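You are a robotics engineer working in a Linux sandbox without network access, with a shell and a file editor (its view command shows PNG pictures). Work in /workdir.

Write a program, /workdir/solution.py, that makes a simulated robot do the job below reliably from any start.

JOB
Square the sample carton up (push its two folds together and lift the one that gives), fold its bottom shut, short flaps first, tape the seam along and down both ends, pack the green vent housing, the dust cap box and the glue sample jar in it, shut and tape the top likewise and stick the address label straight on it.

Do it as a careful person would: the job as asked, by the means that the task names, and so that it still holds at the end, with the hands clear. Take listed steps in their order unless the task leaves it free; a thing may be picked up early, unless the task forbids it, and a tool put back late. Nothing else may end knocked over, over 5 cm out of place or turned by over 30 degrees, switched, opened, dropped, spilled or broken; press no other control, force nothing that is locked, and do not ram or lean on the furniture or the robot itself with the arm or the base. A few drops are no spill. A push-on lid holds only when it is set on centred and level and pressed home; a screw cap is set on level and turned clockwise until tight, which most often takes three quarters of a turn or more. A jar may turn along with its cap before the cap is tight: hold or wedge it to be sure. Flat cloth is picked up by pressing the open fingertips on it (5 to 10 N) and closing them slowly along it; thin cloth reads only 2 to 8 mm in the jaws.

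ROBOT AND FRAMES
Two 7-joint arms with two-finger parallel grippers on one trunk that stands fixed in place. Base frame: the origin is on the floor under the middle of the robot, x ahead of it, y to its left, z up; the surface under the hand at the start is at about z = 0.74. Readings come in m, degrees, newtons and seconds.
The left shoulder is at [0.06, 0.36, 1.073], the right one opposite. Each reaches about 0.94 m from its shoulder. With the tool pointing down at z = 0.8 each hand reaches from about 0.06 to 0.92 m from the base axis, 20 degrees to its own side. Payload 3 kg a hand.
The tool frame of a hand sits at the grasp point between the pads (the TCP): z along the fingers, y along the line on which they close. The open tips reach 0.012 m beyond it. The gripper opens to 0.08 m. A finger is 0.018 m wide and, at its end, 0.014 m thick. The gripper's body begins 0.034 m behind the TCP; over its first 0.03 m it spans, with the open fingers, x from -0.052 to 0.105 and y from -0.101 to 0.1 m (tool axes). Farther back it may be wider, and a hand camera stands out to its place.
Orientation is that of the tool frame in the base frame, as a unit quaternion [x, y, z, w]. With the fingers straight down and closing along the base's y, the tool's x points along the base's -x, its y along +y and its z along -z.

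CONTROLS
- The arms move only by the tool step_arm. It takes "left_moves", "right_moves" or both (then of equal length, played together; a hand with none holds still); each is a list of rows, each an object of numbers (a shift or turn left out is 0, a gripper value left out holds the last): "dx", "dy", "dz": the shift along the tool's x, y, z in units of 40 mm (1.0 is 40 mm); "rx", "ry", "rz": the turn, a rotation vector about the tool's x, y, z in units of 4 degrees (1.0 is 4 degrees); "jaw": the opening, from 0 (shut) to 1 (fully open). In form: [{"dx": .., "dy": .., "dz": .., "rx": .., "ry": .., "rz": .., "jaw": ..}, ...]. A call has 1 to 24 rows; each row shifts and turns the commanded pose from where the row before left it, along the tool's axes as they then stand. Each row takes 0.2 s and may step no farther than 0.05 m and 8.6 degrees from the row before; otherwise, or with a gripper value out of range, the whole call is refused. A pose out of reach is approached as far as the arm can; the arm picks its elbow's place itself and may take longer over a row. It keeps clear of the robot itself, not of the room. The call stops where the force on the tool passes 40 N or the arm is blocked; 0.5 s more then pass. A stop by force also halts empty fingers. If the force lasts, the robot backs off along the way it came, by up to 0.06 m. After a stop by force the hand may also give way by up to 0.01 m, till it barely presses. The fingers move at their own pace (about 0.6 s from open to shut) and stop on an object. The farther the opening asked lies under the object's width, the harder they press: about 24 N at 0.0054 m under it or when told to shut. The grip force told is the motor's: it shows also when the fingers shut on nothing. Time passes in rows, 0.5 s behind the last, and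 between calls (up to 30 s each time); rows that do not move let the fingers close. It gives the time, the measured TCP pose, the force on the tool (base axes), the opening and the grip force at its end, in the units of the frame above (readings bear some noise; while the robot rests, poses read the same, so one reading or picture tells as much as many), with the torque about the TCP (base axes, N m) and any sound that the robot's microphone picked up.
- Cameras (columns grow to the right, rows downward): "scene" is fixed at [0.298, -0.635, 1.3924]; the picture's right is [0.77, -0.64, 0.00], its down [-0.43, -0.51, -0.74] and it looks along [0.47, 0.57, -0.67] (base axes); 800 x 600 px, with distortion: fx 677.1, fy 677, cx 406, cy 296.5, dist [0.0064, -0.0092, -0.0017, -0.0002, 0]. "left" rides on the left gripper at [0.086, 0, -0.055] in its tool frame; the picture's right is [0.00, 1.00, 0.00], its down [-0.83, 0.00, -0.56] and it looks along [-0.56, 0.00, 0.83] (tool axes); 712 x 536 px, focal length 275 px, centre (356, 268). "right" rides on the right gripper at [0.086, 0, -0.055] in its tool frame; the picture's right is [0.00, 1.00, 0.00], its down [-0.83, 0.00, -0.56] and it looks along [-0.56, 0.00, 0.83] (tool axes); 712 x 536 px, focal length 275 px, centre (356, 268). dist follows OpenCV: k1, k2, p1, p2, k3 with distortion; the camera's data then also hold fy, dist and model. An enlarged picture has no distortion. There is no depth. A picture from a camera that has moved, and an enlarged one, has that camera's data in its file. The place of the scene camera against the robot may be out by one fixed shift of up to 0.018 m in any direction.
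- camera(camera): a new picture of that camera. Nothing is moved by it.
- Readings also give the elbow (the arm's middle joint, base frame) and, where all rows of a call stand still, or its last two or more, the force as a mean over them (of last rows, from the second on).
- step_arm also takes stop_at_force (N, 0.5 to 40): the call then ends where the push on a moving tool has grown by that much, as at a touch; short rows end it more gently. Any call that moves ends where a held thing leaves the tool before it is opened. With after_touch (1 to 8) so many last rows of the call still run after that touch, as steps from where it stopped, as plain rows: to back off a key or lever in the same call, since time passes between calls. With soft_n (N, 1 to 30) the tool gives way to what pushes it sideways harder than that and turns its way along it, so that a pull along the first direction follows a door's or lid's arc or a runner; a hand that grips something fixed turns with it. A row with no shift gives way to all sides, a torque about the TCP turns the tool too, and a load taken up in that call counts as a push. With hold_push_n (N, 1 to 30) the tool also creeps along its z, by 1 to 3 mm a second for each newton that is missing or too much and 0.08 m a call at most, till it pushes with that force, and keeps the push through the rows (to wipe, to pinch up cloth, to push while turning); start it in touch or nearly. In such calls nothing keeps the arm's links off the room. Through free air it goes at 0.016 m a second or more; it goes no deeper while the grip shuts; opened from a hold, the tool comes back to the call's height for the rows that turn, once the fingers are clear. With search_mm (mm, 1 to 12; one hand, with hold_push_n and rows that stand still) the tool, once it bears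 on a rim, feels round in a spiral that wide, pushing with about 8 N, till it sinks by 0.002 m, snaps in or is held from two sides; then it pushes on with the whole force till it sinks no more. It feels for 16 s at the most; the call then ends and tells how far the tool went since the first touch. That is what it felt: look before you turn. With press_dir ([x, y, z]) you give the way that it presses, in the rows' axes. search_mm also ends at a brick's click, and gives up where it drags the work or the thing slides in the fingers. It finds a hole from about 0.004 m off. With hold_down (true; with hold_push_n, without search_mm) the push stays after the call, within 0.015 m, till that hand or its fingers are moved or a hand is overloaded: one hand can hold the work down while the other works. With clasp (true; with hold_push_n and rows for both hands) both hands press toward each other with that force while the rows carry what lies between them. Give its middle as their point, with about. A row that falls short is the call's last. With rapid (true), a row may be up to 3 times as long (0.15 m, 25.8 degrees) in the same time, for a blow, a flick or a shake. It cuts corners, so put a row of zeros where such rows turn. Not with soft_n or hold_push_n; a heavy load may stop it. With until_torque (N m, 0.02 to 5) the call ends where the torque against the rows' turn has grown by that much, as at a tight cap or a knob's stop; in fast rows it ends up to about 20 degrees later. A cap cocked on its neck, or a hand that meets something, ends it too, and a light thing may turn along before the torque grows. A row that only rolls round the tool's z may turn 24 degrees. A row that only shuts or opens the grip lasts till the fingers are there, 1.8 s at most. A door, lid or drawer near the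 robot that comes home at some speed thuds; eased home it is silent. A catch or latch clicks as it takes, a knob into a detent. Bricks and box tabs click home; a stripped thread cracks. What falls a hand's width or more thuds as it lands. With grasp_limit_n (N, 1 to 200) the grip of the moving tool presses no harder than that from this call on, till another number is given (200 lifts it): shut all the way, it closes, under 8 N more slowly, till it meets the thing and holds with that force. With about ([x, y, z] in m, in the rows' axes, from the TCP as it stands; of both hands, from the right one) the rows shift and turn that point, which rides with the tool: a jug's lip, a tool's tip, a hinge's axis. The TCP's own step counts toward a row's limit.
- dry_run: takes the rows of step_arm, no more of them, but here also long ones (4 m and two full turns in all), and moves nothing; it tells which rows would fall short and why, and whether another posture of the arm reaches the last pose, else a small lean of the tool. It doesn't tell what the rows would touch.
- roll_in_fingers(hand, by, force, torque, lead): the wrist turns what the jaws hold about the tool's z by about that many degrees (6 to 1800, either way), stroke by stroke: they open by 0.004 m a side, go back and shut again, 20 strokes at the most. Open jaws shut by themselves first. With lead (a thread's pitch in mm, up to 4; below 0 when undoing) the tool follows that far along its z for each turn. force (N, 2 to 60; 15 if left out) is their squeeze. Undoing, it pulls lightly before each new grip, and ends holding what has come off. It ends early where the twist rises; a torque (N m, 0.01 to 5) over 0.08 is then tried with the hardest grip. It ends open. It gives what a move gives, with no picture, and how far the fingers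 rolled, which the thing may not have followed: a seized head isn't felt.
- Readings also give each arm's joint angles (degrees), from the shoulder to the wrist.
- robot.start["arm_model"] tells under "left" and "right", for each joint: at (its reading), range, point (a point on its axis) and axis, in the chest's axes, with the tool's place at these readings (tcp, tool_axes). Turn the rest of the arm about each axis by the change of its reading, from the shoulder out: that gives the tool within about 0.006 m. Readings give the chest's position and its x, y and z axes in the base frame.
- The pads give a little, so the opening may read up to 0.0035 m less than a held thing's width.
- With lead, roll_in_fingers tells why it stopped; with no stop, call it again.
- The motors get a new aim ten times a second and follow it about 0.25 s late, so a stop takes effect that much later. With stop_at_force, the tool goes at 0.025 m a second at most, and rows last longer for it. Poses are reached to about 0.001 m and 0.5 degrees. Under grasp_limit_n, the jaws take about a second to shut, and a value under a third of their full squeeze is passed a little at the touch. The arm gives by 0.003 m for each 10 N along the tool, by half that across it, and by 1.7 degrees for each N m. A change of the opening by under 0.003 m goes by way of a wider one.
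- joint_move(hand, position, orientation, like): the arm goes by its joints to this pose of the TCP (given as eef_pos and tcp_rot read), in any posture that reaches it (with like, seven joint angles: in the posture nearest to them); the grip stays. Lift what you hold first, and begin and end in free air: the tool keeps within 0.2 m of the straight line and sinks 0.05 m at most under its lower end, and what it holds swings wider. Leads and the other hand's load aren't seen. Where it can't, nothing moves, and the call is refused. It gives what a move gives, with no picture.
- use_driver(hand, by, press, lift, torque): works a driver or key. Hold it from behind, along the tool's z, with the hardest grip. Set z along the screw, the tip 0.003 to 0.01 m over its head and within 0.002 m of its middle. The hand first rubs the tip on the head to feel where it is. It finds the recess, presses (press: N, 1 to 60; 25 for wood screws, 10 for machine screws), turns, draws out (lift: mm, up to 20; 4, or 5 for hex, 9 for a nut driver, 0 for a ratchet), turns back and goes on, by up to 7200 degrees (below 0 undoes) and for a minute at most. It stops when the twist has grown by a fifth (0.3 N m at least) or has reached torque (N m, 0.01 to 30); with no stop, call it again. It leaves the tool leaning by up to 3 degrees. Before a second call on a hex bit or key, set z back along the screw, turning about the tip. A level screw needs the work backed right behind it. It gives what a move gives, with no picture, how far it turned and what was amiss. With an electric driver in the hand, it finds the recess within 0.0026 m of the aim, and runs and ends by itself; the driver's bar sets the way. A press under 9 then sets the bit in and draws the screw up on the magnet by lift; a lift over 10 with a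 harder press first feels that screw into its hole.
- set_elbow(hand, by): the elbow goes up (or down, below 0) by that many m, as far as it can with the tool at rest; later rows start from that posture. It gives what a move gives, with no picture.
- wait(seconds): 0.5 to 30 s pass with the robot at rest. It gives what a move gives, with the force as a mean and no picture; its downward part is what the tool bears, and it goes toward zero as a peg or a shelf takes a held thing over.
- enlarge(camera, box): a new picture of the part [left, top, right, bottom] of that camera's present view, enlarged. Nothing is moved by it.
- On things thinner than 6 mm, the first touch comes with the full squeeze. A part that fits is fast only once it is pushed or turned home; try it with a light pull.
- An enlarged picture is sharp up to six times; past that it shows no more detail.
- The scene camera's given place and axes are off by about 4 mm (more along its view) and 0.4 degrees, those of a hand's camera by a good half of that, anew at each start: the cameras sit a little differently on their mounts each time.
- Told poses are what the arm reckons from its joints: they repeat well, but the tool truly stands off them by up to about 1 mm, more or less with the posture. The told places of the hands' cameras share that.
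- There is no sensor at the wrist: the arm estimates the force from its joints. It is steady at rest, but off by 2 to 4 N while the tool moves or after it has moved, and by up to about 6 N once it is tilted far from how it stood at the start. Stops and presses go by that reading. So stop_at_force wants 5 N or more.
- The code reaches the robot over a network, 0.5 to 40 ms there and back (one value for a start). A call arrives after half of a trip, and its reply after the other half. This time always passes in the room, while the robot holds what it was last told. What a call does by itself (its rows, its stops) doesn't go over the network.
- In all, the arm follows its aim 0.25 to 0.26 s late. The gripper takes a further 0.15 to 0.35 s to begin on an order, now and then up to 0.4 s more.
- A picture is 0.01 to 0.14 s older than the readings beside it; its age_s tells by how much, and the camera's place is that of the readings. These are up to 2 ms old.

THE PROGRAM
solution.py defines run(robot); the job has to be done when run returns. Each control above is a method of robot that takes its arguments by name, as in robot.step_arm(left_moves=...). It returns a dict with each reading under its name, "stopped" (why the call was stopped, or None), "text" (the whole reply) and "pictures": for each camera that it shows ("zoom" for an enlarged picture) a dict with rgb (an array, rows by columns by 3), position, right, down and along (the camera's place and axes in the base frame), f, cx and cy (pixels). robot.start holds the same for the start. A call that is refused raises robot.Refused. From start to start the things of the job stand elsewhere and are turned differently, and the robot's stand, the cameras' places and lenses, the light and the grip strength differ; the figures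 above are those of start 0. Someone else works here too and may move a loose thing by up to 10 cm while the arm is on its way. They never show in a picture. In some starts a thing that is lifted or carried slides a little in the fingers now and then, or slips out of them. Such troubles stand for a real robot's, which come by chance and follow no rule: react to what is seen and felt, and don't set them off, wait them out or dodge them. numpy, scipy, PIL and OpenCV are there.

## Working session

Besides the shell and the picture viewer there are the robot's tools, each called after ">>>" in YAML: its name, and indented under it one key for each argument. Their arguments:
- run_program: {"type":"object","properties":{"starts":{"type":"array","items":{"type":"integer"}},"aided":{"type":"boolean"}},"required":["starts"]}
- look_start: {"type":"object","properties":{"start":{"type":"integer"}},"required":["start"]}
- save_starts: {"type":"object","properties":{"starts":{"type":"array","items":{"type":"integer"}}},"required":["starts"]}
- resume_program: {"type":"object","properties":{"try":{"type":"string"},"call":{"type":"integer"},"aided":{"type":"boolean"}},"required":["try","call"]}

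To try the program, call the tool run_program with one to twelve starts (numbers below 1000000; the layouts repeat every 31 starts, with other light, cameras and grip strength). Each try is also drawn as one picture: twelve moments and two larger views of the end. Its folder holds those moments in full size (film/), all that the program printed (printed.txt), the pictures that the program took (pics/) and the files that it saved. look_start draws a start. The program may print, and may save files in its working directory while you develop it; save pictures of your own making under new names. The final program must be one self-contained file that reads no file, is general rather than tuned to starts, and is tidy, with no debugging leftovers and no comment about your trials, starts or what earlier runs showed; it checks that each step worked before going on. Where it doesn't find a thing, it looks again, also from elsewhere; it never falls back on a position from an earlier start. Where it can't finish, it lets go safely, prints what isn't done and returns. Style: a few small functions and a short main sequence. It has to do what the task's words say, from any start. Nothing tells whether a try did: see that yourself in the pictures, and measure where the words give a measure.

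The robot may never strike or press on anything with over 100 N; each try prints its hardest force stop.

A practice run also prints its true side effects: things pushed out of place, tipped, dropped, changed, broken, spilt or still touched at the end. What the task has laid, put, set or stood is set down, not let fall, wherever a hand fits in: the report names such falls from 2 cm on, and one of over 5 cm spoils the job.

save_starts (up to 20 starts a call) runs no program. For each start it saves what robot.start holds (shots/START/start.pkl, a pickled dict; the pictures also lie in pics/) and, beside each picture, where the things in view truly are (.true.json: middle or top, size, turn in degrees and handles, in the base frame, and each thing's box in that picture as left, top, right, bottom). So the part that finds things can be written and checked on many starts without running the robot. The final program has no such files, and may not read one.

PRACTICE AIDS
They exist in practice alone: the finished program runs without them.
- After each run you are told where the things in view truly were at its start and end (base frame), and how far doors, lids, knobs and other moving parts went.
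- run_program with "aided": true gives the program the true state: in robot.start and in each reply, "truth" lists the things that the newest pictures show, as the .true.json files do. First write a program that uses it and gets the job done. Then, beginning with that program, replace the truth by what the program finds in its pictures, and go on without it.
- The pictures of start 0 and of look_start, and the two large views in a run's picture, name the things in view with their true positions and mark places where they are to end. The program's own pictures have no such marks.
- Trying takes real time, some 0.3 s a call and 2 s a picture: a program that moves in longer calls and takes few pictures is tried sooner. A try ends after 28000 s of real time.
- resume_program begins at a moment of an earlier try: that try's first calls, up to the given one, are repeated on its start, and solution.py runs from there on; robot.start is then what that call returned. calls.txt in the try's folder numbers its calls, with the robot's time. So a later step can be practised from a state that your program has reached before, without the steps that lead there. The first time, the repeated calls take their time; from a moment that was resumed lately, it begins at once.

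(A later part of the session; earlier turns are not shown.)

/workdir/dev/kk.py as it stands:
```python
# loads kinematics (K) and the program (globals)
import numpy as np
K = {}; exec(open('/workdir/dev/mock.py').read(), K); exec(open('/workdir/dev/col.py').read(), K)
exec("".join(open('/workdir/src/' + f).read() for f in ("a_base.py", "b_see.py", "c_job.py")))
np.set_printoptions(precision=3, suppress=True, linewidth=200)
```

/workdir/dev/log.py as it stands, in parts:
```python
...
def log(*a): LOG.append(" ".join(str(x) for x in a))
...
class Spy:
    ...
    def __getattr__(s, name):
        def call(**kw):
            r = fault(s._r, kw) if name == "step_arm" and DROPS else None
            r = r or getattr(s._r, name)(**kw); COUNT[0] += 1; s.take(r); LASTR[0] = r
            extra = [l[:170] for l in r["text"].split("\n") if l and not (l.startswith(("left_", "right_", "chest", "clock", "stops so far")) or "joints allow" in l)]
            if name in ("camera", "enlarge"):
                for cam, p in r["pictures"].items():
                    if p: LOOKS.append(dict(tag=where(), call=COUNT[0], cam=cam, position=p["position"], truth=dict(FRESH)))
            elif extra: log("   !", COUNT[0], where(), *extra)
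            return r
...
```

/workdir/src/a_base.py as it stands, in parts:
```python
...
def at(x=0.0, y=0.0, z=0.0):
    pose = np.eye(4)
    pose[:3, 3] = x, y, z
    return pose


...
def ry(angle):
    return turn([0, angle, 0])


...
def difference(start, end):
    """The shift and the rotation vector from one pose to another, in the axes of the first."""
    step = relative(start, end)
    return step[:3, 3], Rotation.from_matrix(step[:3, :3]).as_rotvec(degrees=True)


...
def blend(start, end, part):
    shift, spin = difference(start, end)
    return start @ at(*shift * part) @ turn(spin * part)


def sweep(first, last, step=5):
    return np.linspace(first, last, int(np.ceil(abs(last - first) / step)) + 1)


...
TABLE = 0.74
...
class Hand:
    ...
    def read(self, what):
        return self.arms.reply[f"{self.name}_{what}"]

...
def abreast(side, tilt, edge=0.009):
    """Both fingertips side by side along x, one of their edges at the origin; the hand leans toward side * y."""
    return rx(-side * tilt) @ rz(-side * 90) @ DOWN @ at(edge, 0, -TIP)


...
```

>>> run_program:
  starts: [135,144,127,133]
  aided: true

```text
start 135: the program ran to its end; ended at 672 s after 383 calls; force stops 0; side effects: lab housing was dropped, not set down; lab jar was dropped, not set down; green vent housing was let fall 12 cm into its place; glue sample jar was let fall 10 cm into its place; picture: runs/078_start135/film.png
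truly, at the start (base frame, m): sample carton middle [0.73, -0.29, 0.742], turned -90.0 degrees; green vent housing middle [0.737, -0.111, 0.755], turned 19.0 degrees; sample carton inside top [0.685, -0.29, 0.823], turned -90.0 degrees; dust cap box middle [0.759, 0.005, 0.758], turned -79.0 degrees; glue sample jar middle [0.621, 0.072, 0.762], turned -156.0 degrees; address label middle [0.86, -0.04, 0.815], turned -90.0 degrees; sample carton back bottom flap middle [0.639, -0.45, 0.751], turned to 0.0 degrees (shut 90.0, open 0.0); sample carton front bottom flap middle [0.639, -0.29, 0.742], turned to 0.0 degrees (shut 90.0, open 0.0); sample carton left bottom flap middle [0.643, -0.25, 0.748], turned to 0.0 degrees (shut 90.0, open 0.0); sample carton right bottom flap middle [0.643, -0.49, 0.745], turned to -0.0 degrees (shut 90.0, open 0.0); sample carton back wall middle [0.73, -0.45, 0.751], turned to 178.0 degrees (shut 90.0, open 0.0); sample carton left wall middle [0.73, -0.25, 0.748], turned to 2.0 degrees (shut 90.0, open 0.0); sample carton right wall middle [0.73, -0.49, 0.745], turned to 2.0 degrees (shut 90.0, open 0.0)
truly, at the end (base frame, m): sample carton middle [0.624, -0.229, 0.871], turned -17.0 degrees; green vent housing middle [0.64, 0.097, 0.755], turned -174.0 degrees; dust cap box middle [0.799, 0.178, 0.765], turned -150.0 degrees; glue sample jar middle [0.638, 0.014, 0.763], turned -2.0 degrees; address label middle [0.86, -0.04, 0.815], turned -90.0 degrees; sample carton front bottom flap middle [0.634, -0.198, 0.947], turned to 52.8 degrees (shut 90.0, open 0.0); sample carton front top flap middle [0.625, -0.229, 0.78], turned to 0.6 degrees (shut 90.0, open 0.0)
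truly, parts that move: sample carton back bottom flap turns from 90 (shut) to 0 (open) degrees: 0 at the start, 0 to 79.4 on the way, 44.7 at the end; sample carton front bottom flap turns from 90 (shut) to 0 (open) degrees: 0 at the start, 0 to 90.3 on the way, 52.8 at the end; sample carton left bottom flap turns from 90 (shut) to 0 (open) degrees: 0 at the start, -7.7 to 142.2 on the way, 88.7 at the end; sample carton right bottom flap turns from 90 (shut) to 0 (open) degrees: -0 at the start, -8.2 to 151.4 on the way, 91.4 at the end; sample carton back wall turns from 90 (shut) to 0 (open) degrees: 178 at the start, 48.6 to 178 on the way, 91.9 at the end; sample carton left wall turns from 90 (shut) to 0 (open) degrees: 2 at the start, 2 to 131.4 on the way, 88.1 at the end; sample carton right wall turns from 90 (shut) to 0 (open) degrees: 2 at the start, 2 to 131.4 on the way, 88.1 at the end; sample carton back top flap turns from 90 (shut) to 0 (open) degrees: 0 at the start, 0 to 2.1 on the way, 1.8 at the end

start 144: the program ran to its end; ended at 160 s after 70 calls; force stops 0; side effects: none; picture: runs/078_start144/film.png
truly, at the start (base frame, m): sample carton middle [0.686, -0.203, 0.742], turned -56.0 degrees; green vent housing middle [0.629, 0.038, 0.755], turned -83.0 degrees; sample carton inside top [0.648, -0.227, 0.823], turned -56.0 degrees; dust cap box middle [0.776, 0.229, 0.758], turned -166.0 degrees; glue sample jar middle [0.708, 0.016, 0.762], turned -12.0 degrees; address label middle [0.79, 0.048, 0.815], turned -91.0 degrees; sample carton front bottom flap middle [0.61, -0.253, 0.742], turned to 0.0 degrees (shut 90.0, open 0.0); sample carton left bottom flap middle [0.591, -0.218, 0.748], turned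 to 0.0 degrees (shut 90.0, open 0.0); sample carton back bottom flap middle [0.698, -0.387, 0.751], turned to 0.0 degrees (shut 90.0, open 0.0); sample carton right bottom flap middle [0.723, -0.418, 0.745], turned to -0.0 degrees (shut 90.0, open 0.0); sample carton left wall middle [0.664, -0.169, 0.748], turned to 2.0 degrees (shut 90.0, open 0.0); sample carton back wall middle [0.774, -0.336, 0.751], turned to 178.0 degrees (shut 90.0, open 0.0); sample carton right wall middle [0.796, -0.37, 0.745], turned to 2.0 degrees (shut 90.0, open 0.0); sample carton left top flap middle [0.736, -0.121, 0.748], turned to 0.0 degrees (shut 90.0, open 0.0); sample carton front top flap middle [0.762, -0.152, 0.742], turned to 0.0 degrees (shut 90.0, open 0.0); sample carton back top flap middle [0.85, -0.286, 0.751], turned to 0.0 degrees (shut 90.0, open 0.0)
truly, at the end (base frame, m): sample carton middle [0.615, -0.217, 0.742], turned -88.0 degrees; green vent housing middle [0.601, 0.19, 0.755], turned -60.0 degrees; dust cap box middle [0.776, 0.229, 0.758], turned -166.0 degrees; glue sample jar middle [0.593, 0.314, 0.762], turned 99.0 degrees; address label middle [0.79, 0.048, 0.815], turned -91.0 degrees; sample carton back wall middle [0.616, -0.255, 0.901], turned to 103.9 degrees (shut 90.0, open 0.0); sample carton right wall middle [0.62, -0.358, 0.821], turned to 76.1 degrees (shut 90.0, open 0.0); sample carton left wall middle [0.611, -0.114, 0.822], turned to 76.1 degrees (shut 90.0, open 0.0); sample carton back bottom flap middle [0.525, -0.259, 0.901], turned to 0.0 degrees (shut 90.0, open 0.0); sample carton back top flap middle [0.708, -0.251, 0.901], turned to 0.0 degrees (shut 90.0, open 0.0); sample carton right bottom flap middle [0.533, -0.361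, 0.821], turned to 0.0 degrees (shut 90.0, open 0.0); sample carton left bottom flap middle [0.523, -0.118, 0.822], turned to 0.0 degrees (shut 90.0, open 0.0); sample carton right top flap middle [0.708, -0.354, 0.821], turned to -0.0 degrees (shut 90.0, open 0.0); sample carton left top flap middle [0.698, -0.111, 0.822], turned to 0.0 degrees (shut 90.0, open 0.0); label feeder middle [0.816, 0.047, 0.777], turned -91.0 degrees; sample carton front bottom flap middle [0.524, -0.22, 0.742], turned to 0.1 degrees (shut 90.0, open 0.0)
truly, parts that move: sample carton front bottom flap turns from 90 (shut) to 0 (open) degrees: 0 at the start, 0 to 0.1 on the way, 0.1 at the end; sample carton left bottom flap turns from 90 (shut) to 0 (open) degrees: 0 at the start, 0 to 0 on the way, 0 at the end; sample carton back bottom flap turns from 90 (shut) to 0 (open) degrees: 0 at the start, 0 to 0 on the way, 0 at the end; sample carton right bottom flap turns from 90 (shut) to 0 (open) degrees: -0 at the start, -0 to -0 on the way, 0 at the end; sample carton left wall turns from 90 (shut) to 0 (open) degrees: 2 at the start, 2 to 130.8 on the way, 76.1 at the end; sample carton back wall turns from 90 (shut) to 0 (open) degrees: 178 at the start, 49.2 to 178 on the way, 103.9 at the end; sample carton right wall turns from 90 (shut) to 0 (open) degrees: 2 at the start, 2 to 130.8 on the way, 76.1 at the end; sample carton left top flap turns from 90 (shut) to 0 (open) degrees: 0 at the start, 0 to 0 on the way, 0 at the end
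Stopped: a pose is out of reach. Not done: square the carton up, fold the bottom, tape the bottom, pack the goods.

start 127: the program ran to its end; ended at 408 s after 250 calls; force stops 2, the hardest at 53 N; side effects: none; picture: runs/078_start127/film.png
truly, at the start (base frame, m): sample carton middle [0.674, -0.219, 0.742], turned -83.0 degrees; green vent housing middle [0.757, -0.021, 0.755], turned -141.0 degrees; sample carton inside top [0.629, -0.224, 0.823], turned -83.0 degrees; dust cap box middle [0.732, 0.163, 0.758], turned -107.0 degrees; glue sample jar middle [0.613, 0.22, 0.762], turned 107.0 degrees; address label middle [0.915, 0.064, 0.815], turned -96.0 degrees; sample carton back bottom flap middle [0.602, -0.388, 0.751], turned to 0.0 degrees (shut 90.0, open 0.0); sample carton front bottom flap middle [0.583, -0.23, 0.742], turned to 0.0 degrees (shut 90.0, open 0.0); sample carton right bottom flap middle [0.61, -0.428, 0.745], turned to -0.0 degrees (shut 90.0, open 0.0); sample carton left bottom flap middle [0.582, -0.189, 0.748], turned to 0.0 degrees (shut 90.0, open 0.0); sample carton back wall middle [0.692, -0.378, 0.751], turned to 178.0 degrees (shut 90.0, open 0.0); sample carton right wall middle [0.697, -0.418, 0.745], turned to 2.0 degrees (shut 90.0, open 0.0); sample carton left wall middle [0.669, -0.179, 0.748], turned to 2.0 degrees (shut 90.0, open 0.0); sample carton back top flap middle [0.783, -0.367, 0.751], turned to 0.0 degrees (shut 90.0, open 0.0); sample carton front top flap middle [0.764, -0.208, 0.742], turned to 0.0 degrees (shut 90.0, open 0.0); sample carton right top flap middle [0.784, -0.407, 0.745], turned to -0.0 degrees (shut 90.0, open 0.0)
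truly, at the end (base frame, m): sample carton middle [0.625, -0.122, 0.871], turned -20.0 degrees; sample carton inside top [0.654, -0.045, 0.916], turned -20.0 degrees; red tape gun middle [0.694, -0.531, 0.769], turned -170.0 degrees
truly, parts that move: sample carton back bottom flap turns from 90 (shut) to 0 (open) degrees: 0 at the start, 0 to 80.4 on the way, 45.2 at the end; sample carton front bottom flap turns from 90 (shut) to 0 (open) degrees: 0 at the start, 0 to 88.3 on the way, 49 at the end; sample carton right bottom flap turns from 90 (shut) to 0 (open) degrees: -0 at the start, -7.9 to 148.9 on the way, 89.9 at the end; sample carton left bottom flap turns from 90 (shut) to 0 (open) degrees: 0 at the start, -7.8 to 146.4 on the way, 89 at the end; sample carton back wall turns from 90 (shut) to 0 (open) degrees: 178 at the start, 48.6 to 178 on the way, 92.4 at the end; sample carton right wall turns from 90 (shut) to 0 (open) degrees: 2 at the start, 2 to 131.4 on the way, 87.6 at the end; sample carton left wall turns from 90 (shut) to 0 (open) degrees: 2 at the start, 2 to 131.4 on the way, 87.6 at the end; sample carton back top flap turns from 90 (shut) to 0 (open) degrees: 0 at the start, 0 to 3 on the way, 1.8 at the end
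Trouble: stopped in row 10 (left hand): the held thing left the tool; the commanded pose is now the measured one.
Stopped: a pose is out of reach. Not done: .

start 133: the program ran to its end; ended at 717 s after 390 calls; force stops 0; side effects: lab housing was dropped, not set down; lab caps was dropped, not set down; lab jar was dropped, not set down; green vent housing was let fall 10 cm into its place; dust cap box was let fall 10 cm into its place; glue sample jar was let fall 12 cm into its place; picture: runs/078_start133/film.png
truly, at the start (base frame, m): sample carton middle [0.743, -0.2, 0.742], turned -78.0 degrees; green vent housing middle [0.625, 0.165, 0.755], turned -152.0 degrees; sample carton inside top [0.699, -0.209, 0.823], turned -78.0 degrees; dust cap box middle [0.816, 0.269, 0.758], turned 66.0 degrees; glue sample jar middle [0.634, 0.039, 0.762], turned 71.0 degrees; address label middle [0.82, 0.045, 0.815], turned -80.0 degrees; sample carton left bottom flap middle [0.649, -0.178, 0.748], turned to 0.0 degrees (shut 90.0, open 0.0); sample carton front bottom flap middle [0.653, -0.218, 0.742], turned to 0.0 degrees (shut 90.0, open 0.0); sample carton back bottom flap middle [0.687, -0.375, 0.751], turned to 0.0 degrees (shut 90.0, open 0.0); label feeder middle [0.846, 0.049, 0.777], turned -80.0 degrees; sample carton left wall middle [0.735, -0.16, 0.748], turned to 2.0 degrees (shut 90.0, open 0.0); sample carton right bottom flap middle [0.699, -0.413, 0.745], turned to -0.0 degrees (shut 90.0, open 0.0); sample carton back wall middle [0.776, -0.356, 0.751], turned to 178.0 degrees (shut 90.0, open 0.0); sample carton right wall middle [0.784, -0.395, 0.745], turned to 2.0 degrees (shut 90.0, open 0.0); sample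 carton left top flap middle [0.82, -0.142, 0.748], turned to 0.0 degrees (shut 90.0, open 0.0); sample carton front top flap middle [0.832, -0.181, 0.742], turned to 0.0 degrees (shut 90.0, open 0.0)
truly, at the end (base frame, m): sample carton middle [0.647, -0.212, 0.871], turned -8.0 degrees; green vent housing middle [0.583, 0.136, 0.755], turned 83.0 degrees; dust cap box middle [0.78, 0.237, 0.758], turned 179.0 degrees; glue sample jar middle [0.693, 0.081, 0.763], turned 11.0 degrees; address label middle [0.82, 0.045, 0.815], turned -80.0 degrees; red tape gun middle [0.674, -0.571, 0.769], turned -10.0 degrees; sample carton front bottom flap middle [0.651, -0.183, 0.95], turned to 45.9 degrees (shut 90.0, open 0.0)
truly, parts that move: sample carton left bottom flap turns from 90 (shut) to 0 (open) degrees: 0 at the start, -7.6 to 144.9 on the way, 88.7 at the end; sample carton front bottom flap turns from 90 (shut) to 0 (open) degrees: 0 at the start, 0 to 81.4 on the way, 45.9 at the end; sample carton back bottom flap turns from 90 (shut) to 0 (open) degrees: 0 at the start, 0 to 80.5 on the way, 45.4 at the end; sample carton left wall turns from 90 (shut) to 0 (open) degrees: 2 at the start, 2 to 130.6 on the way, 87.7 at the end; sample carton right bottom flap turns from 90 (shut) to 0 (open) degrees: -0 at the start, -7.9 to 150.2 on the way, 90.6 at the end; sample carton back wall turns from 90 (shut) to 0 (open) degrees: 178 at the start, 49.4 to 178 on the way, 92.3 at the end; sample carton right wall turns from 90 (shut) to 0 (open) degrees: 2 at the start, 2 to 130.6 on the way, 87.7 at the end; sample carton left top flap turns from 90 (shut) to 0 (open) degrees: 0 at the start, 0 to 0 on the way, 0 at the end
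```

```bash
cd /workdir; Q='s/XXX//' W=330 D=runs/078_start144 ./lg 63 66 | cut -c1-330; cat > fl <<'E'
#!/usr/bin/env python3
# fl RUNDIR a b: compact log: sightings grouped, only notable moves
import sys,re,glob
D=glob.glob('/workdir/runs/'+sys.argv[1]+'*')[0]; a,b=int(sys.argv[2]),int(sys.argv[3]); n=0; see=[]; keep=sys.argv[4] if len(sys.argv)>4 else 'XXX'
def flush():
    global see
    if see: best=max(see); print(f'  {n} see',best[1],best[2],'|',' '.join(s[0] for s in see))
    see=[]
for l in open(D+'/log.txt'):
    l=l.rstrip()
    m=re.match(r'   see (.*?) (\d\.\d\d) at (.*)',l)
    if not m: flush()
    if l.startswith('#'): n=int(l.split()[0][1:])
    if not a<=n<=b: continue
    if m: see.append((m[2],m[1],m[3]))
    elif not l.startswith('#'): print(re.sub(r' \{.*|; the commanded.*','',l)[:130])
    elif re.search(keep,l.split()[2]): print(re.sub(r' q\(.*|<\w+','',l))
E
chmod +x fl; ./fl 078_start135 100 290
```

```text
#64 147s overbend R[619,-359,912] e1,1,0 F0,0,2 q(11,15,-12,125,11,41,-11) | c[615,-217,742 -88 0] w76 b0,0,0,0 t?,-0,0,0
#65 152s travel L[604,-29,910] e-2,2,-1 F-2,2,2 o40.0 q(-25,64,67,127,12,-33,-125) R[621,-440,911] e0,1,0 F1,1,1 o40.0 q(-13,21,-10,125,81,66,-195) | c[615,-217,742 -88 0] w76 b0,0,?,0 t0,-0,?,0
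   ! 66 upend left hand out of reach, approached as far as the arm can: row 2 (row 2: joint 6 at its end (1 is at the shoulder); short by 0.021 m and 0.0 degrees)
#66 153s upend L[605,-36,895] e0,0,0 F-1,3,1 o40.0 q(-22,63,62,125,4,-33,-117) R[620,-426,875] e0,0,0 F1,-1,1 o40.0 q(-13,25,-9,125,85,64,-199) | c[615,-217,742 -88 0] w76 b0,0,0,0 t0,-0,?,0
FAILED ['square_up', 'upend', 'both', '_play', 'play', 'require'] a pose is out of reach
   TROUBLE a pose is out of reach
   see flap 86.0
   see flap 90.0
== tape the bottom (call 106)
  108 see tape gun 787,-700,10 err -1,2,0 | 0.85
  110 see tape gun 785,-701,11 err -3,1,1 | 0.73
   X drop_gun injected drop in row 18
   TROUBLE injected drop in row 18
  123 see tape gun upturned 675,-407,-147 err 0,-16,-3 | 0.22 0.59 0.32
  125 see tape gun upturned 681,-401,-144 err -9,-17,0 | 0.31 0.82 0.30
  127 see tape gun upturned 681,-402,-144 err -8,-17,-0 | 0.16 0.83 0.34
  129 see tape gun upturned 680,-403,-144 err -7,-16,0 | 0.26 0.88 0.34
   ! 133 slide<fetch_gun stopped in row 18 (right hand): the force on the tool changed by as much as was asked
  137 see tape gun upturned 671,-543,-136 err -11,-17,0 | 0.27 0.81 0.28
  139 see tape gun upturned 667,-547,-137 err -5,-18,-1 | 0.20 0.83 0.27
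  141 see tape gun upturned 669,-546,-136 err -7,-17,-0 | 0.26 0.88 0.30
  143 see tape gun upturned 670,-546,-136 err -8,-16,-0 | 0.26 0.87 0.31
  155 see tape gun 728,-576,-11 err 0,1,0 | 1.00 0.51 0.64
  157 see tape gun 728,-576,-9 err 0,1,2 | 0.61 0.23 0.45
  159 see tape gun 730,-575,-11 err 1,2,0 | 0.78 0.28 0.32
  161 see tape gun 730,-575,-11 err 2,2,0 | 0.77 0.27 0.39
   TRUE tape gun [0.691, -0.578, 0.769] -11.0 0 True
  163 see tape gun 728,-576,-11 err 0,1,0 | 0.85
  165 see tape gun 730,-576,-12 err 2,1,-1 | 0.75
   X drop_gun injected drop in row 16
   TROUBLE injected drop in row 16
  178 see tape gun upturned 977,-484,-84 err -234,54,-36 | 0.30 0.35 0.34
  180 see tape gun 858,-277,130 err 0,5,-2 | 0.90 0.30 0.49
  182 see tape gun 857,-274,132 err 2,3,0 | 0.79 0.31 0.53
  184 see tape gun 857,-275,131 err 1,4,-1 | 0.91 0.32 0.43
   ! 188 slide<fetch_gun the right forearm leant on something, up to 46 N hardest press of base, trunk or arm so far: 45 N stopped
   X fetch_gun stopped in row 12 (right hand): the arm was blocked (forearm on something outside)
   TROUBLE stopped in row 12 (right hand): the arm was blocked (forearm on something outside)
   ! 189 grip<let_go the right forearm leant on something, up to 7 N hardest press of base, trunk or arm so far: 45 N
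   ! 190 let_go<let_go the right forearm leant on something, up to 7 N hardest press of base, trunk or arm so far: 45 N
   ! 191 grip<let_go the right forearm leant on something, up to 8 N hardest press of base, trunk or arm so far: 45 N
   ! 192 let_go<let_go the right forearm leant on something, up to 7 N hardest press of base, trunk or arm so far: 45 N
   TRUE tape gun [0.891, -0.295, 0.769] 132.0 0 True
   ! 193 travel<approach hardest press of base, trunk or arm so far: 45 N
  193 see tape gun 858,-275,131 err 0,3,-1 | 0.60
   ! 195 travel<approach hardest press of base, trunk or arm so far: 45 N
  195 see tape gun 899,-347,-99 err -80,21,-51 | 0.27
   ! 197 travel<look_at hardest press of base, trunk or arm so far: 45 N
  197 see tape gun 858,-274,131 err 1,3,-1 | 0.93
   ! 199 travel<approach hardest press of base, trunk or arm so far: 45 N
  199 see tape gun 859,-275,131 err 0,3,-1 | 0.59
   ! 201 travel<approach hardest press of base, trunk or arm so far: 45 N
  201 see tape gun 912,-351,-90 err -92,14,-42 | 0.25
   ! 203 travel<look_at hardest press of base, trunk or arm so far: 45 N
  203 see tape gun 857,-275,131 err 2,4,-1 | 0.94
   ! 205 travel<approach hardest press of base, trunk or arm so far: 45 N
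  205 see tape gun 859,-273,132 err 2,1,0 | 0.59
   ! 207 travel<approach hardest press of base, trunk or arm so far: 45 N
  207 see tape gun 903,-358,-95 err -91,25,-47 | 0.23
   ! 209 travel<look_at hardest press of base, trunk or arm so far: 45 N
  209 see tape gun 858,-275,132 err 1,3,-0 | 0.97
   ! 211 travel<approach hardest press of base, trunk or arm so far: 45 N
  211 see tape gun 858,-275,133 err 1,3,1 | 0.59
   ! 213 travel<approach hardest press of base, trunk or arm so far: 45 N
  213 see tape gun 932,-355,-84 err -108,2,-36 | 0.19
   ! 215 travel<look_at hardest press of base, trunk or arm so far: 45 N
  215 see tape gun 857,-275,131 err 1,4,-1 | 0.96
   ! 217 travel<approach hardest press of base, trunk or arm so far: 45 N
  217 see tape gun 858,-274,133 err 1,2,1 | 0.61
   ! 219 travel<approach hardest press of base, trunk or arm so far: 45 N
  219 see tape gun 905,-354,-96 err -90,21,-48 | 0.23
   ! 221 travel<look_at hardest press of base, trunk or arm so far: 45 N
  221 see tape gun 858,-275,131 err 1,4,-1 | 0.95
   X drop_gun could not grasp the tape gun
   TROUBLE could not grasp the tape gun
   ! 223 grip<let_go hardest press of base, trunk or arm so far: 45 N
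   ! 224 let_go<let_go hardest press of base, trunk or arm so far: 45 N
   ! 225 grip<let_go hardest press of base, trunk or arm so far: 45 N
   ! 226 let_go<let_go hardest press of base, trunk or arm so far: 45 N
   ! 227 travel<park hardest press of base, trunk or arm so far: 45 N
   ! 228 travel<look_at hardest press of base, trunk or arm so far: 45 N
  228 see tape gun upturned 977,-485,-82 err -234,55,-34 | 0.30 0.38 0.35
   ! 230 travel<look_at hardest press of base, trunk or arm so far: 45 N
  230 see tape gun 857,-277,130 err -1,5,-2 | 0.90 0.32 0.46
   ! 232 travel<look_at hardest press of base, trunk or arm so far: 45 N
  232 see tape gun 859,-273,132 err 2,1,-0 | 0.79 0.31 0.50
   ! 234 travel<look_at hardest press of base, trunk or arm so far: 45 N
  234 see tape gun 859,-275,131 err 0,3,-1 | 0.93 0.42 0.47
   ! 236 travel<park hardest press of base, trunk or arm so far: 45 N
   ! 237 travel<slide hardest press of base, trunk or arm so far: 45 N
   ! 238 slide<fetch_gun the right forearm leant on something, up to 45 N hardest press of base, trunk or arm so far: 45 N stopped
   X fetch_gun stopped in row 12 (right hand): the arm was blocked (forearm on something outside)
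   TROUBLE stopped in row 12 (right hand): the arm was blocked (forearm on something outside)
   ! 239 grip<let_go the right forearm leant on something, up to 13 N hardest press of base, trunk or arm so far: 45 N
   ! 240 let_go<let_go the right forearm leant on something, up to 9 N hardest press of base, trunk or arm so far: 45 N
   ! 241 grip<let_go the right forearm leant on something, up to 9 N hardest press of base, trunk or arm so far: 45 N
   ! 242 let_go<let_go the right forearm leant on something, up to 6 N hardest press of base, trunk or arm so far: 45 N
   TRUE tape gun [0.891, -0.295, 0.769] 132.0 0 True
== pack the goods (call 242)
   ! 243 travel<park hardest press of base, trunk or arm so far: 45 N
   ! 244 travel<approach hardest press of base, trunk or arm so far: 45 N
  244 see glue jar 605,200,3 err -1,0,-13 | 1.00
   ! 246 travel<approach hardest press of base, trunk or arm so far: 45 N
  246 see glue jar 630,151,-12 err 2,-4,-28 | 0.62
   ! 248 travel<look_at hardest press of base, trunk or arm so far: 45 N
  248 see glue jar 643,129,-2 err 0,2,-18 | 1.00
   ! 250 travel<park hardest press of base, trunk or arm so far: 45 N
   ! 251 travel<approach hardest press of base, trunk or arm so far: 45 N
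  251 see glue jar 643,131,0 err 0,0,-16 | 1.00
   ! 253 travel<approach hardest press of base, trunk or arm so far: 45 N
  253 see glue jar 643,130,-11 err 1,1,-27 | 1.00
   ! 255 lower_to<pick_up hardest press of base, trunk or arm so far: 45 N
   ! 256 grip<pick_up hardest press of base, trunk or arm so far: 45 N
   ! 257 travel<drop_good hardest press of base, trunk or arm so far: 45 N
   ! 258 drop_good<safe hardest press of base, trunk or arm so far: 45 N
   ! 259 grip<drop_good heard: thud hardest press of base, trunk or arm so far: 45 N
   ! 260 drop_good<safe hardest press of base, trunk or arm so far: 45 N
   ! 261 travel<park hardest press of base, trunk or arm so far: 45 N
   ! 262 travel<look_at hardest press of base, trunk or arm so far: 45 N
  262 see glue jar 835,8,-7 err 198,-19,-5 | 0.83 0.18 0.58
   ! 264 travel<look_at hardest press of base, trunk or arm so far: 45 N
  264 see glue jar 860,32,0 err 222,6,2 | 0.60 0.39 0.40
   ! 266 travel<look_at hardest press of base, trunk or arm so far: 45 N
  266 see glue jar 845,4,-9 err 208,-23,-7 | 0.53 0.11 0.36
   ! 268 travel<look_at hardest press of base, trunk or arm so far: 45 N
  268 see glue jar 838,6,-7 err 201,-21,-6 | 0.61 0.46 0.38
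   TRUE glue jar [0.638, 0.034, 0.763] -2.0 87 True
   ! 270 travel<park hardest press of base, trunk or arm so far: 45 N
   ! 271 travel<approach hardest press of base, trunk or arm so far: 45 N
  271 see dust cap box 821,158,60 err 0,0,-0 | 0.97
   ! 273 travel<approach hardest press of base, trunk or arm so far: 45 N
  273 see dust cap box 821,158,60 err 0,0,-0 | 0.99
   ! 275 lower_to<pick_up hardest press of base, trunk or arm so far: 45 N
   ! 276 grip<pick_up hardest press of base, trunk or arm so far: 45 N
   ! 277 travel<drop_good hardest press of base, trunk or arm so far: 45 N
   ! 278 drop_good<safe hardest press of base, trunk or arm so far: 45 N
   ! 279 grip<drop_good hardest press of base, trunk or arm so far: 45 N
   ! 280 drop_good<safe hardest press of base, trunk or arm so far: 45 N
   ! 281 travel<park hardest press of base, trunk or arm so far: 45 N
   ! 282 travel<look_at hardest press of base, trunk or arm so far: 45 N
  282 see dust cap box upturned 839,108,17 err -8,7,-0 | 0.00 0.90 0.83 0.86
   ! 284 travel<look_at hardest press of base, trunk or arm so far: 45 N
  284 see dust cap box on its side 830,113,16 err -1,0,-1 | 0.79 0.87 1.00 0.50
   ! 286 travel<look_at hardest press of base, trunk or arm so far: 45 N
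  286 see dust cap box on its side 829,111,16 err 0,2,-0 | 0.00 0.77 1.00 0.79
   ! 288 travel<look_at hardest press of base, trunk or arm so far: 45 N
  288 see dust cap box upturned 838,106,17 err -6,9,-0 | 0.00 0.95 0.94 0.79
   TRUE dust cap box [0.829, 0.113, 0.765] -163.0 90 True
   ! 290 travel<park hardest press of base, trunk or arm so far: 45 N
   ! 291 travel<approach hardest press of base, trunk or arm so far: 45 N
```

```bash
cd /workdir && sed -i 's/"clock", "stops so far"))/"clock", "stops so far", "hardest press"))/' dev/log.py && sed -i -E '/^   ! [0-9]+ [a-z_<]+ hardest press/d; s/ hardest press[^:]*: [0-9]+ N//' runs/078*/log.txt; ./fl 078_start127 95 250 | grep -v "^  [0-9]* see" ; ./fl 078_start133 90 250 | grep -vE "TROUBLE" | awk '/see/{l=$0;next}{if(l)print l;l="";print}'
```

```text
   X drop_gun injected drop in row 21
   TROUBLE injected drop in row 21
   ! 141 travel<slide stopped in row 22 (right hand): the force on the tool passed its limit at 40 N (the readings are from after 
   X fetch_gun stopped in row 22 (right hand): the force on the tool passed its limit at 40 N (the readings are from after the sto
   TROUBLE stopped in row 22 (right hand): the force on the tool passed its limit at 40 N (the readings are from after the stop)
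   TRUE tape gun [0.685, -0.257, 0.769] 172.0 0 True
   ! 148 travel<approach stopped in row 2 (right hand): the force on the tool passed its limit at 53 N (the readings are from afte
   X drop_gun stopped in row 2 (right hand): the force on the tool passed its limit at 53 N (the readings are from after the stop)
   TROUBLE stopped in row 2 (right hand): the force on the tool passed its limit at 53 N (the readings are from after the stop)
   ! 164 slide<fetch_gun stopped in row 17 (right hand): the force on the tool changed by as much as was asked
   ! 169 travel<look_at right hand out of reach, approached as far as the arm can: row 6 (row 6: joint 7 at its end (1 is at the s
   X fetch_gun a pose is out of reach
   TROUBLE a pose is out of reach
   ! 173 let_go<let_go right hand out of reach, approached as far as the arm can: row 1 (row 1: joint 7 at its end (1 is at the sh
   TRUE tape gun [0.694, -0.531, 0.769] -170.0 0 True
   ! 174 travel<approach right hand out of reach, approached as far as the arm can: row 1 (row 1: joint 7 at its end (1 is at the 
   X drop_gun a pose is out of reach
   TROUBLE a pose is out of reach
   ! 178 let_go<let_go right hand out of reach, approached as far as the arm can: row 1 (row 1: joint 7 at its end (1 is at the sh
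   ! 180 travel<look_at right hand out of reach, approached as far as the arm can: row 1 (row 1: joint 7 at its end (1 is at the s
   X fetch_gun a pose is out of reach
   TROUBLE a pose is out of reach
   ! 184 let_go<let_go right hand out of reach, approached as far as the arm can: row 1 (row 1: joint 7 at its end (1 is at the sh
   TRUE tape gun [0.694, -0.531, 0.769] -170.0 0 True
== pack the goods (call 184)
   ! 185 travel<park right hand out of reach, approached as far as the arm can: row 1 (row 1: joint 7 at its end (1 is at the shou
   X drop_good a pose is out of reach
   TROUBLE a pose is out of reach
   ! 189 let_go<let_go right hand out of reach, approached as far as the arm can: row 1 (row 1: joint 7 at its end (1 is at the sh
   ! 190 travel<park right hand out of reach, approached as far as the arm can: row 2 (row 2: joint 7 at its end (1 is at the shou
   X lay_flat a pose is out of reach
   TROUBLE a pose is out of reach
   TRUE glue jar [0.613, 0.22, 0.762] 107.0 0 True
   ! 195 travel<park right hand out of reach, approached as far as the arm can: row 1 (row 1: joint 7 at its end (1 is at the shou
   X drop_good a pose is out of reach
   TROUBLE a pose is out of reach
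   ! 200 travel<park right hand out of reach, approached as far as the arm can: row 1 (row 1: joint 7 at its end (1 is at the shou
   X lay_flat a pose is out of reach
   TROUBLE a pose is out of reach
   TRUE dust cap box [0.732, 0.163, 0.758] -107.0 0 True
   ! 205 travel<park right hand out of reach, approached as far as the arm can: row 1 (row 1: joint 7 at its end (1 is at the shou
   X drop_good a pose is out of reach
   TROUBLE a pose is out of reach
   ! 210 travel<park right hand out of reach, approached as far as the arm can: row 1 (row 1: joint 7 at its end (1 is at the shou
   X lay_flat a pose is out of reach
   TROUBLE a pose is out of reach
   TRUE vent housing [0.695, 0.302, 0.755] 180.0 0 True
   ! 215 travel<park right hand out of reach, approached as far as the arm can: row 1 (row 1: joint 7 at its end (1 is at the shou
   X drop_good a pose is out of reach
   TROUBLE a pose is out of reach
   ! 220 travel<park right hand out of reach, approached as far as the arm can: row 1 (row 1: joint 7 at its end (1 is at the shou
   X lay_flat a pose is out of reach
   TROUBLE a pose is out of reach
   TRUE glue jar [0.613, 0.22, 0.762] 107.0 0 True
   ! 225 travel<park right hand out of reach, approached as far as the arm can: row 1 (row 1: joint 7 at its end (1 is at the shou
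   X drop_good a pose is out of reach
   TROUBLE a pose is out of reach
   ! 230 travel<park right hand out of reach, approached as far as the arm can: row 1 (row 1: joint 7 at its end (1 is at the shou
   X lay_flat a pose is out of reach
   TROUBLE a pose is out of reach
   TRUE dust cap box [0.732, 0.163, 0.758] -107.0 0 True
   ! 235 travel<park right hand out of reach, approached as far as the arm can: row 1 (row 1: joint 7 at its end (1 is at the shou
   X drop_good a pose is out of reach
   TROUBLE a pose is out of reach
   ! 240 travel<park right hand out of reach, approached as far as the arm can: row 1 (row 1: joint 7 at its end (1 is at the shou
   X lay_flat a pose is out of reach
   TROUBLE a pose is out of reach
   TRUE vent housing [0.695, 0.302, 0.755] 180.0 0 True
   ! 246 travel<park right hand out of reach, approached as far as the arm can: row 1 (row 1: joint 7 at its end (1 is at the shou
FAILED ['travel', 'move', '_play', 'play', 'require'] a pose is out of reach
   TROUBLE a pose is out of reach
  91 see tape gun upturned 757,-415,-61 err 7,-14,0 | 0.27 0.76 0.38
   ! 95 slide<fetch_gun stopped in row 19 (right hand): the force on the tool changed by as much as was asked
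  123 see tape gun 725,-571,-11 err 1,3,0 | 0.79 0.44 0.33
   TRUE tape gun [0.687, -0.574, 0.769] -11.0 0 True
  127 see tape gun 726,-572,-12 err 2,2,-1 | 0.77
   X drop_gun injected drop in row 16
  146 see tape gun 905,-376,144 err 2,2,-1 | 0.95 0.50 0.40
   ! 150 slide<fetch_gun stopped in row 18 (right hand): the force on the tool changed by as much as was asked
  161 see tape gun 667,-547,162 err 3,1,0 | 0.83 0.27 0.47
   ! 164 lower_to<turn_gun right hand out of reach, approached as far as the arm can: row 10 (row 10: the arm is stretched; short 
   X fetch_gun a pose is out of reach
   TRUE tape gun [0.707, -0.551, 0.769] 161.0 0 True
  171 see tape gun 670,-548,161 err 0,1,-0 | 0.53
   X drop_gun injected drop in row 11
  190 see tape gun 744,-435,76 err 3,2,0 | 0.66 0.26 0.42
   ! 194 slide<fetch_gun stopped in row 19 (right hand): the force on the tool changed by as much as was asked
  222 see tape gun 711,-567,-10 err 0,2,0 | 0.79 0.28 0.32
   TRUE tape gun [0.674, -0.571, 0.769] -10.0 0 True
== pack the goods (call 223)
  227 see glue jar 604,327,-8 err 0,0,82 | 1.00
   ! 233 grip<drop_good heard: thud
  242 see glue jar 780,82,1 err 113,-21,-11 | 0.71 0.01 0.46
   TRUE glue jar [0.665, 0.079, 0.763] 12.0 87 True
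```

```bash
cd /workdir && for d in runs/07[68]_*; do echo -n "${d:13} "; grep -m1 "travel<upend" $d/log.txt | sed -E 's/.*(L\[[^]]*\]).* (q\([^)]*\)) R.* (q\([^)]*\)).*/\1 \2 \3/' | tr '\n' ' '; grep "overbend<open_up L" $d/log.txt | tail -1 | grep -o "q([^)]*)"; done; echo
```

```text
t124 L[628,97,911] q(-45,60,63,134,-17,-20,-108) q(-20,17,14,131,94,48,-197) q(-51,27,61,122,-5,42,-80)
t125 L[646,-27,912] q(-20,57,54,119,-16,-24,-95) q(-30,23,10,122,79,57,-192) q(-26,29,48,113,-4,41,-71)
t126 L[642,-28,910] q(-26,68,70,119,19,-26,-138) q(-23,23,3,121,80,60,-192) q(-5,22,26,114,15,40,-82)
t129 L[626,46,910] q(-41,71,76,129,28,-24,-154) q(-20,17,8,131,90,54,-197) q(-23,19,36,120,13,42,-88)
t131 L[613,64,910] q(-43,66,72,135,12,-26,-135) q(-14,17,3,131,91,55,-196) q(-37,18,49,125,10,39,-86)
t132 L[624,-26,910] q(-23,59,59,124,-3,-27,-109) q(-20,20,-1,126,82,61,-195) q(-24,24,46,118,3,38,-74)
t137 t143 L[647,-27,911] q(-5,49,30,112,-47,-30,-53) q(-28,23,8,122,80,58,-192) q(-42,48,69,110,-34,48,-52)
t148 L[647,6,910] q(-30,63,64,123,0,-22,-118) q(-33,21,17,126,82,53,-193) q(-21,25,40,114,5,42,-80)
t150 L[638,-27,910] q(-22,59,58,121,-6,-26,-106) q(-14,23,-7,122,83,64,-193) q(-20,25,41,116,5,39,-75)
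t127 L[646,-27,910] q(-24,64,64,120,7,-24,-123) q(-41,24,22,122,75,54,-191) q(-12,24,33,113,10,41,-79)
t133 L[631,-26,910] q(-21,59,58,123,-2,-28,-109) q(-22,23,1,122,80,62,-193) q(-21,23,42,118,5,38,-74)
t135 L[645,-31,911] q(6,35,30,105,126,17,-209) q(-22,22,0,123,81,60,-193) q(10,21,10,112,23,43,-87)
t144 L[604,-29,910] q(-25,64,67,127,12,-33,-125) q(-13,21,-10,125,81,66,-195) q(-15,17,37,123,14,36,-79)
```

```bash
cd /workdir && Q='s/ \|.*//' W=150 D=runs/078_start127 ./lg 136 141 | grep -v "upturned\|its side"; Q='s/ \|.*//' W=200 D=runs/078_start127 ./lg 160 169 | grep -v "upturned\|its side"; grep "upend" runs/078_start135/log.txt runs/076_start143/log.txt -h | sed -E 's/.*(L\[[^]]*\]).* (q\([^)]*\)) R.* (q\([^)]*\)).*/\1 \2 \3/'; sed -n 1,200p dev/mock.py | grep -n "def \|class " 
```

```text
#136 284s travel R[626,-204,1009] e-1,0,0 F1,-1,1 q(-6,12,28,115,-30,59,-72)
   see tape gun 0.72 at 646,-259,172 err 2,-1,0
#138 286s travel R[667,-201,1009] e0,0,0 F-2,0,2 q(-1,27,25,92,-26,80,-39)
   see tape gun 0.81 at 647,-260,172 err 1,1,0
#140 287s travel L[520,520,1060] e-1,0,0 F0,1,1 q(-12,-10,-7,132,-2,58,-63)
   ! 141 travel stopped in row 22 (right hand): the force on the tool passed its limit at 40 N (the readings are from after the stop); the commanded p
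#141 293s travel R[659,-256,901] e0,0,0 F-1,-1,7 o0.0 q(-21,43,42,90,-30,82,-182)
   X fetch_gun stopped in row 22 (right hand): the force on the tool passed its limit at 40 N (the readings are from after the stop); the commanded po
   TROUBLE stopped in row 22 (right hand): the force on the tool passed its limit at 40 N (the readings are from after the stop); the commanded pose i
#160 318s travel R[667,-201,1009] e-1,0,0 F0,-1,2 q(1,26,22,92,-25,79,-39)
   see tape gun 0.84 at 647,-260,172 err 1,1,0
#162 320s travel L[520,521,1060] e0,1,0 F0,0,0 q(-12,-10,-7,131,-2,58,-63)
#163 325s travel R[652,-258,859] e1,0,0 F-1,-2,4 o0.0 q(-17,44,36,92,-30,79,-180)
   ! 164 slide stopped in row 17 (right hand): the force on the tool changed by as much as was asked; the commanded pose now lies on the row's line, as far along as the tool got
#164 329s slide R[652,-258,813] e0,0,0 F-1,0,1 o0.0 q(-16,49,35,91,-34,76,-179)
#167 344s slide R[662,-557,819] e-3,0,-1 F0,0,1 o0.0 q(-35,48,26,88,-38,72,-203)
#168 345s slide R[663,-556,889] e-1,1,-1 F-1,0,0 q(-36,41,28,88,-35,78,-205)
   ! 169 travel right hand out of reach, approached as far as the arm can: row 6 (row 6: joint 7 at its end (1 is at the shoulder); short by 0.002 m and 5.0 degrees)
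#169 347s travel R[669,-561,983] e0,0,0 F-1,0,1 q(-65,76,94,85,-84,115,-209)
   X fetch_gun a pose is out of reach
   TROUBLE a pose is out of reach
L[645,-31,911] q(6,35,30,105,126,17,-209) q(-22,22,0,123,81,60,-193)
L[644,-66,823] q(30,44,6,99,136,28,-208) q(-20,33,3,120,89,57,-203)
L[644,-96,822] q(45,46,-9,96,138,30,-199) q(-18,32,5,122,93,54,-204)
L[647,-97,906] q(28,55,-6,68,66,83,-70) q(-13,46,-2,80,39,104,-93)
L[644,-70,872] q(28,56,-8,71,67,84,-75) q(-15,51,-3,77,38,104,-96)
L[644,-40,961] q(30,39,-10,86,64,76,-84) q(-16,37,-4,86,39,100,-106)
L[647,-27,911] q(-5,49,30,112,-47,-30,-53) q(-28,23,8,122,80,58,-192)
L[649,-63,822] q(2,63,29,104,-37,-33,-66) q(-24,34,8,120,88,54,-203)
L[650,-94,822] q(6,64,28,100,-33,-31,-67) q(-22,32,10,122,92,52,-204)
L[652,-94,906] q(-12,80,68,70,-6,65,-43) q(-15,47,1,79,38,104,-92)
L[649,-67,873] q(-16,80,66,74,-6,63,-46) q(-17,51,1,76,36,104,-94)
L[650,-38,961] q(-26,69,71,89,-10,55,-48) q(-20,37,1,86,36,99,-103)
3:class Mock:
4:    class Refused(Exception): pass
5:    def __init__(s, poses, truth=(), q=None):
10:    def read(s, text):
16:    def step_arm(s, left_moves=None, right_moves=None, **kw):
28:    def camera(s, **kw): return s.read("")
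```

```bash
cd /workdir && cat > /tmp/t.py <<'E'
exec(open('/workdir/dev/kk.py').read())
def run_path(path,h,q):
    A=K["frames"](q,h)[-1]; Q=[]; E=0
    for B in path:
        s,r=difference(A,B); n=int(max(1,np.linalg.norm(s)/.04,np.linalg.norm(r)/8))
        for k in range(n): q,e=K["ik"](blend(A,B,(k+1)/n),q,h,8); Q.append(np.degrees(q)); E=max(E,e)
        A=B
    return np.array(Q),E
if __name__=="__main__":
  for r0,tilt in ((-45,48),(-35,46),(-30,46),(-25,46)):
    print("roll",r0,"tilt",tilt)
    for x,y in ((.605,-.22),(.65,-.25),(.61,-.1),(.65,-.17)):
        tube=at(x,y-.012,TABLE); o=[]
        for side,h,qs in ((1,"left",[(-15,17,37,123,14,36,-79),(10,21,10,112,23,43,-87),(-42,48,69,110,-34,48,-52)]),(-1,"right",[(11,15,-12,125,11,41,-11)])):
            cl=lambda z,half,roll=r0: tube@at(z=z)@ry(roll)@at(0,side*half)@abreast(side,tilt)
            for q in qs:
                Q,E=run_path([cl(.22,.19),cl(.081,.155),cl(.081,.12)]+[cl(.166,.12,r) for r in sweep(r0,r0+90,15)]+[cl(.132,.12,r0+90),cl(.132,.15,r0+90)],h,np.radians(q))
                o.append(f"{h[0]} e{E*1000:.0f} q4>{Q[:,3].min():.0f} q6>{Q[:,5].min():.0f} q7>{Q[:,6].min():.0f}")
        print("  ",x,y," | ".join(o))
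E
cp /tmp/t.py dev/kk2.py; python3 /tmp/t.py
```

```text
roll -45 tilt 48
   0.605 -0.22 l e6 q4>83 q6>-33 q7>-124 | l e0 q4>80 q6>6 q7>-208 | l e30 q4>84 q6>-33 q7>-84 | r e0 q4>89 q6>16 q7>-208
   0.65 -0.25 l e0 q4>62 q6>-27 q7>-117 | l e0 q4>61 q6>-28 q7>-171 | l e0 q4>63 q6>-32 q7>-70 | r e0 q4>71 q6>17 q7>-202
   0.61 -0.1 l e0 q4>94 q6>-31 q7>-151 | l e15 q4>91 q6>17 q7>-209 | l e5 q4>95 q6>-33 q7>-93 | r e8 q4>95 q6>13 q7>-209
   0.65 -0.17 l e0 q4>75 q6>-27 q7>-132 | l e0 q4>72 q6>8 q7>-208 | l e0 q4>76 q6>-31 q7>-80 | r e0 q4>80 q6>15 q7>-205
roll -35 tilt 46
   0.605 -0.22 l e0 q4>74 q6>-26 q7>-121 | l e0 q4>72 q6>8 q7>-196 | l e0 q4>76 q6>-29 q7>-63 | r e0 q4>81 q6>21 q7>-193
   0.65 -0.25 l e0 q4>46 q6>-19 q7>-113 | l e0 q4>45 q6>-22 q7>-167 | l e0 q4>47 q6>-22 q7>-52 | r e0 q4>59 q6>23 q7>-187
   0.61 -0.1 l e0 q4>86 q6>-24 q7>-153 | l e0 q4>84 q6>21 q7>-200 | l e0 q4>88 q6>-26 q7>-73 | r e0 q4>88 q6>18 q7>-196
   0.65 -0.17 l e0 q4>64 q6>-20 q7>-129 | l e0 q4>63 q6>11 q7>-196 | l e0 q4>66 q6>-22 q7>-61 | r e0 q4>70 q6>20 q7>-190
roll -30 tilt 46
   0.605 -0.22 l e0 q4>71 q6>-21 q7>-122 | l e0 q4>69 q6>8 q7>-190 | l e0 q4>72 q6>-24 q7>-54 | r e0 q4>77 q6>24 q7>-186
   0.65 -0.25 l e0 q4>36 q6>-14 q7>-113 | l e0 q4>35 q6>-16 q7>-166 | l e0 q4>38 q6>-15 q7>-52 | r e0 q4>52 q6>25 q7>-180
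   0.61 -0.1 l e0 q4>83 q6>-20 q7>-154 | l e0 q4>81 q6>22 q7>-191 | l e0 q4>84 q6>-21 q7>-65 | r e0 q4>85 q6>21 q7>-187
   0.65 -0.17 l e0 q4>60 q6>-15 q7>-130 | l e0 q4>58 q6>10 q7>-186 | l e0 q4>61 q6>-15 q7>-57 | r e0 q4>65 q6>23 q7>-181
roll -25 tilt 46
   0.605 -0.22 l e0 q4>67 q6>-16 q7>-122 | l e0 q4>66 q6>7 q7>-181 | l e0 q4>69 q6>-17 q7>-52 | r e0 q4>72 q6>27 q7>-178
   0.65 -0.25 l e4 q4>27 q6>-9 q7>-112 | l e4 q4>27 q6>-3 q7>-156 | l e4 q4>27 q6>-8 q7>-52 | r e0 q4>43 q6>28 q7>-172
   0.61 -0.1 l e0 q4>79 q6>-14 q7>-155 | l e0 q4>79 q6>19 q7>-180 | l e0 q4>81 q6>-14 q7>-64 | r e0 q4>81 q6>24 q7>-178
   0.65 -0.17 l e0 q4>55 q6>-9 q7>-128 | l e0 q4>54 q6>7 q7>-171 | l e0 q4>56 q6>-8 q7>-59 | r e0 q4>60 q6>26 q7>-173
```

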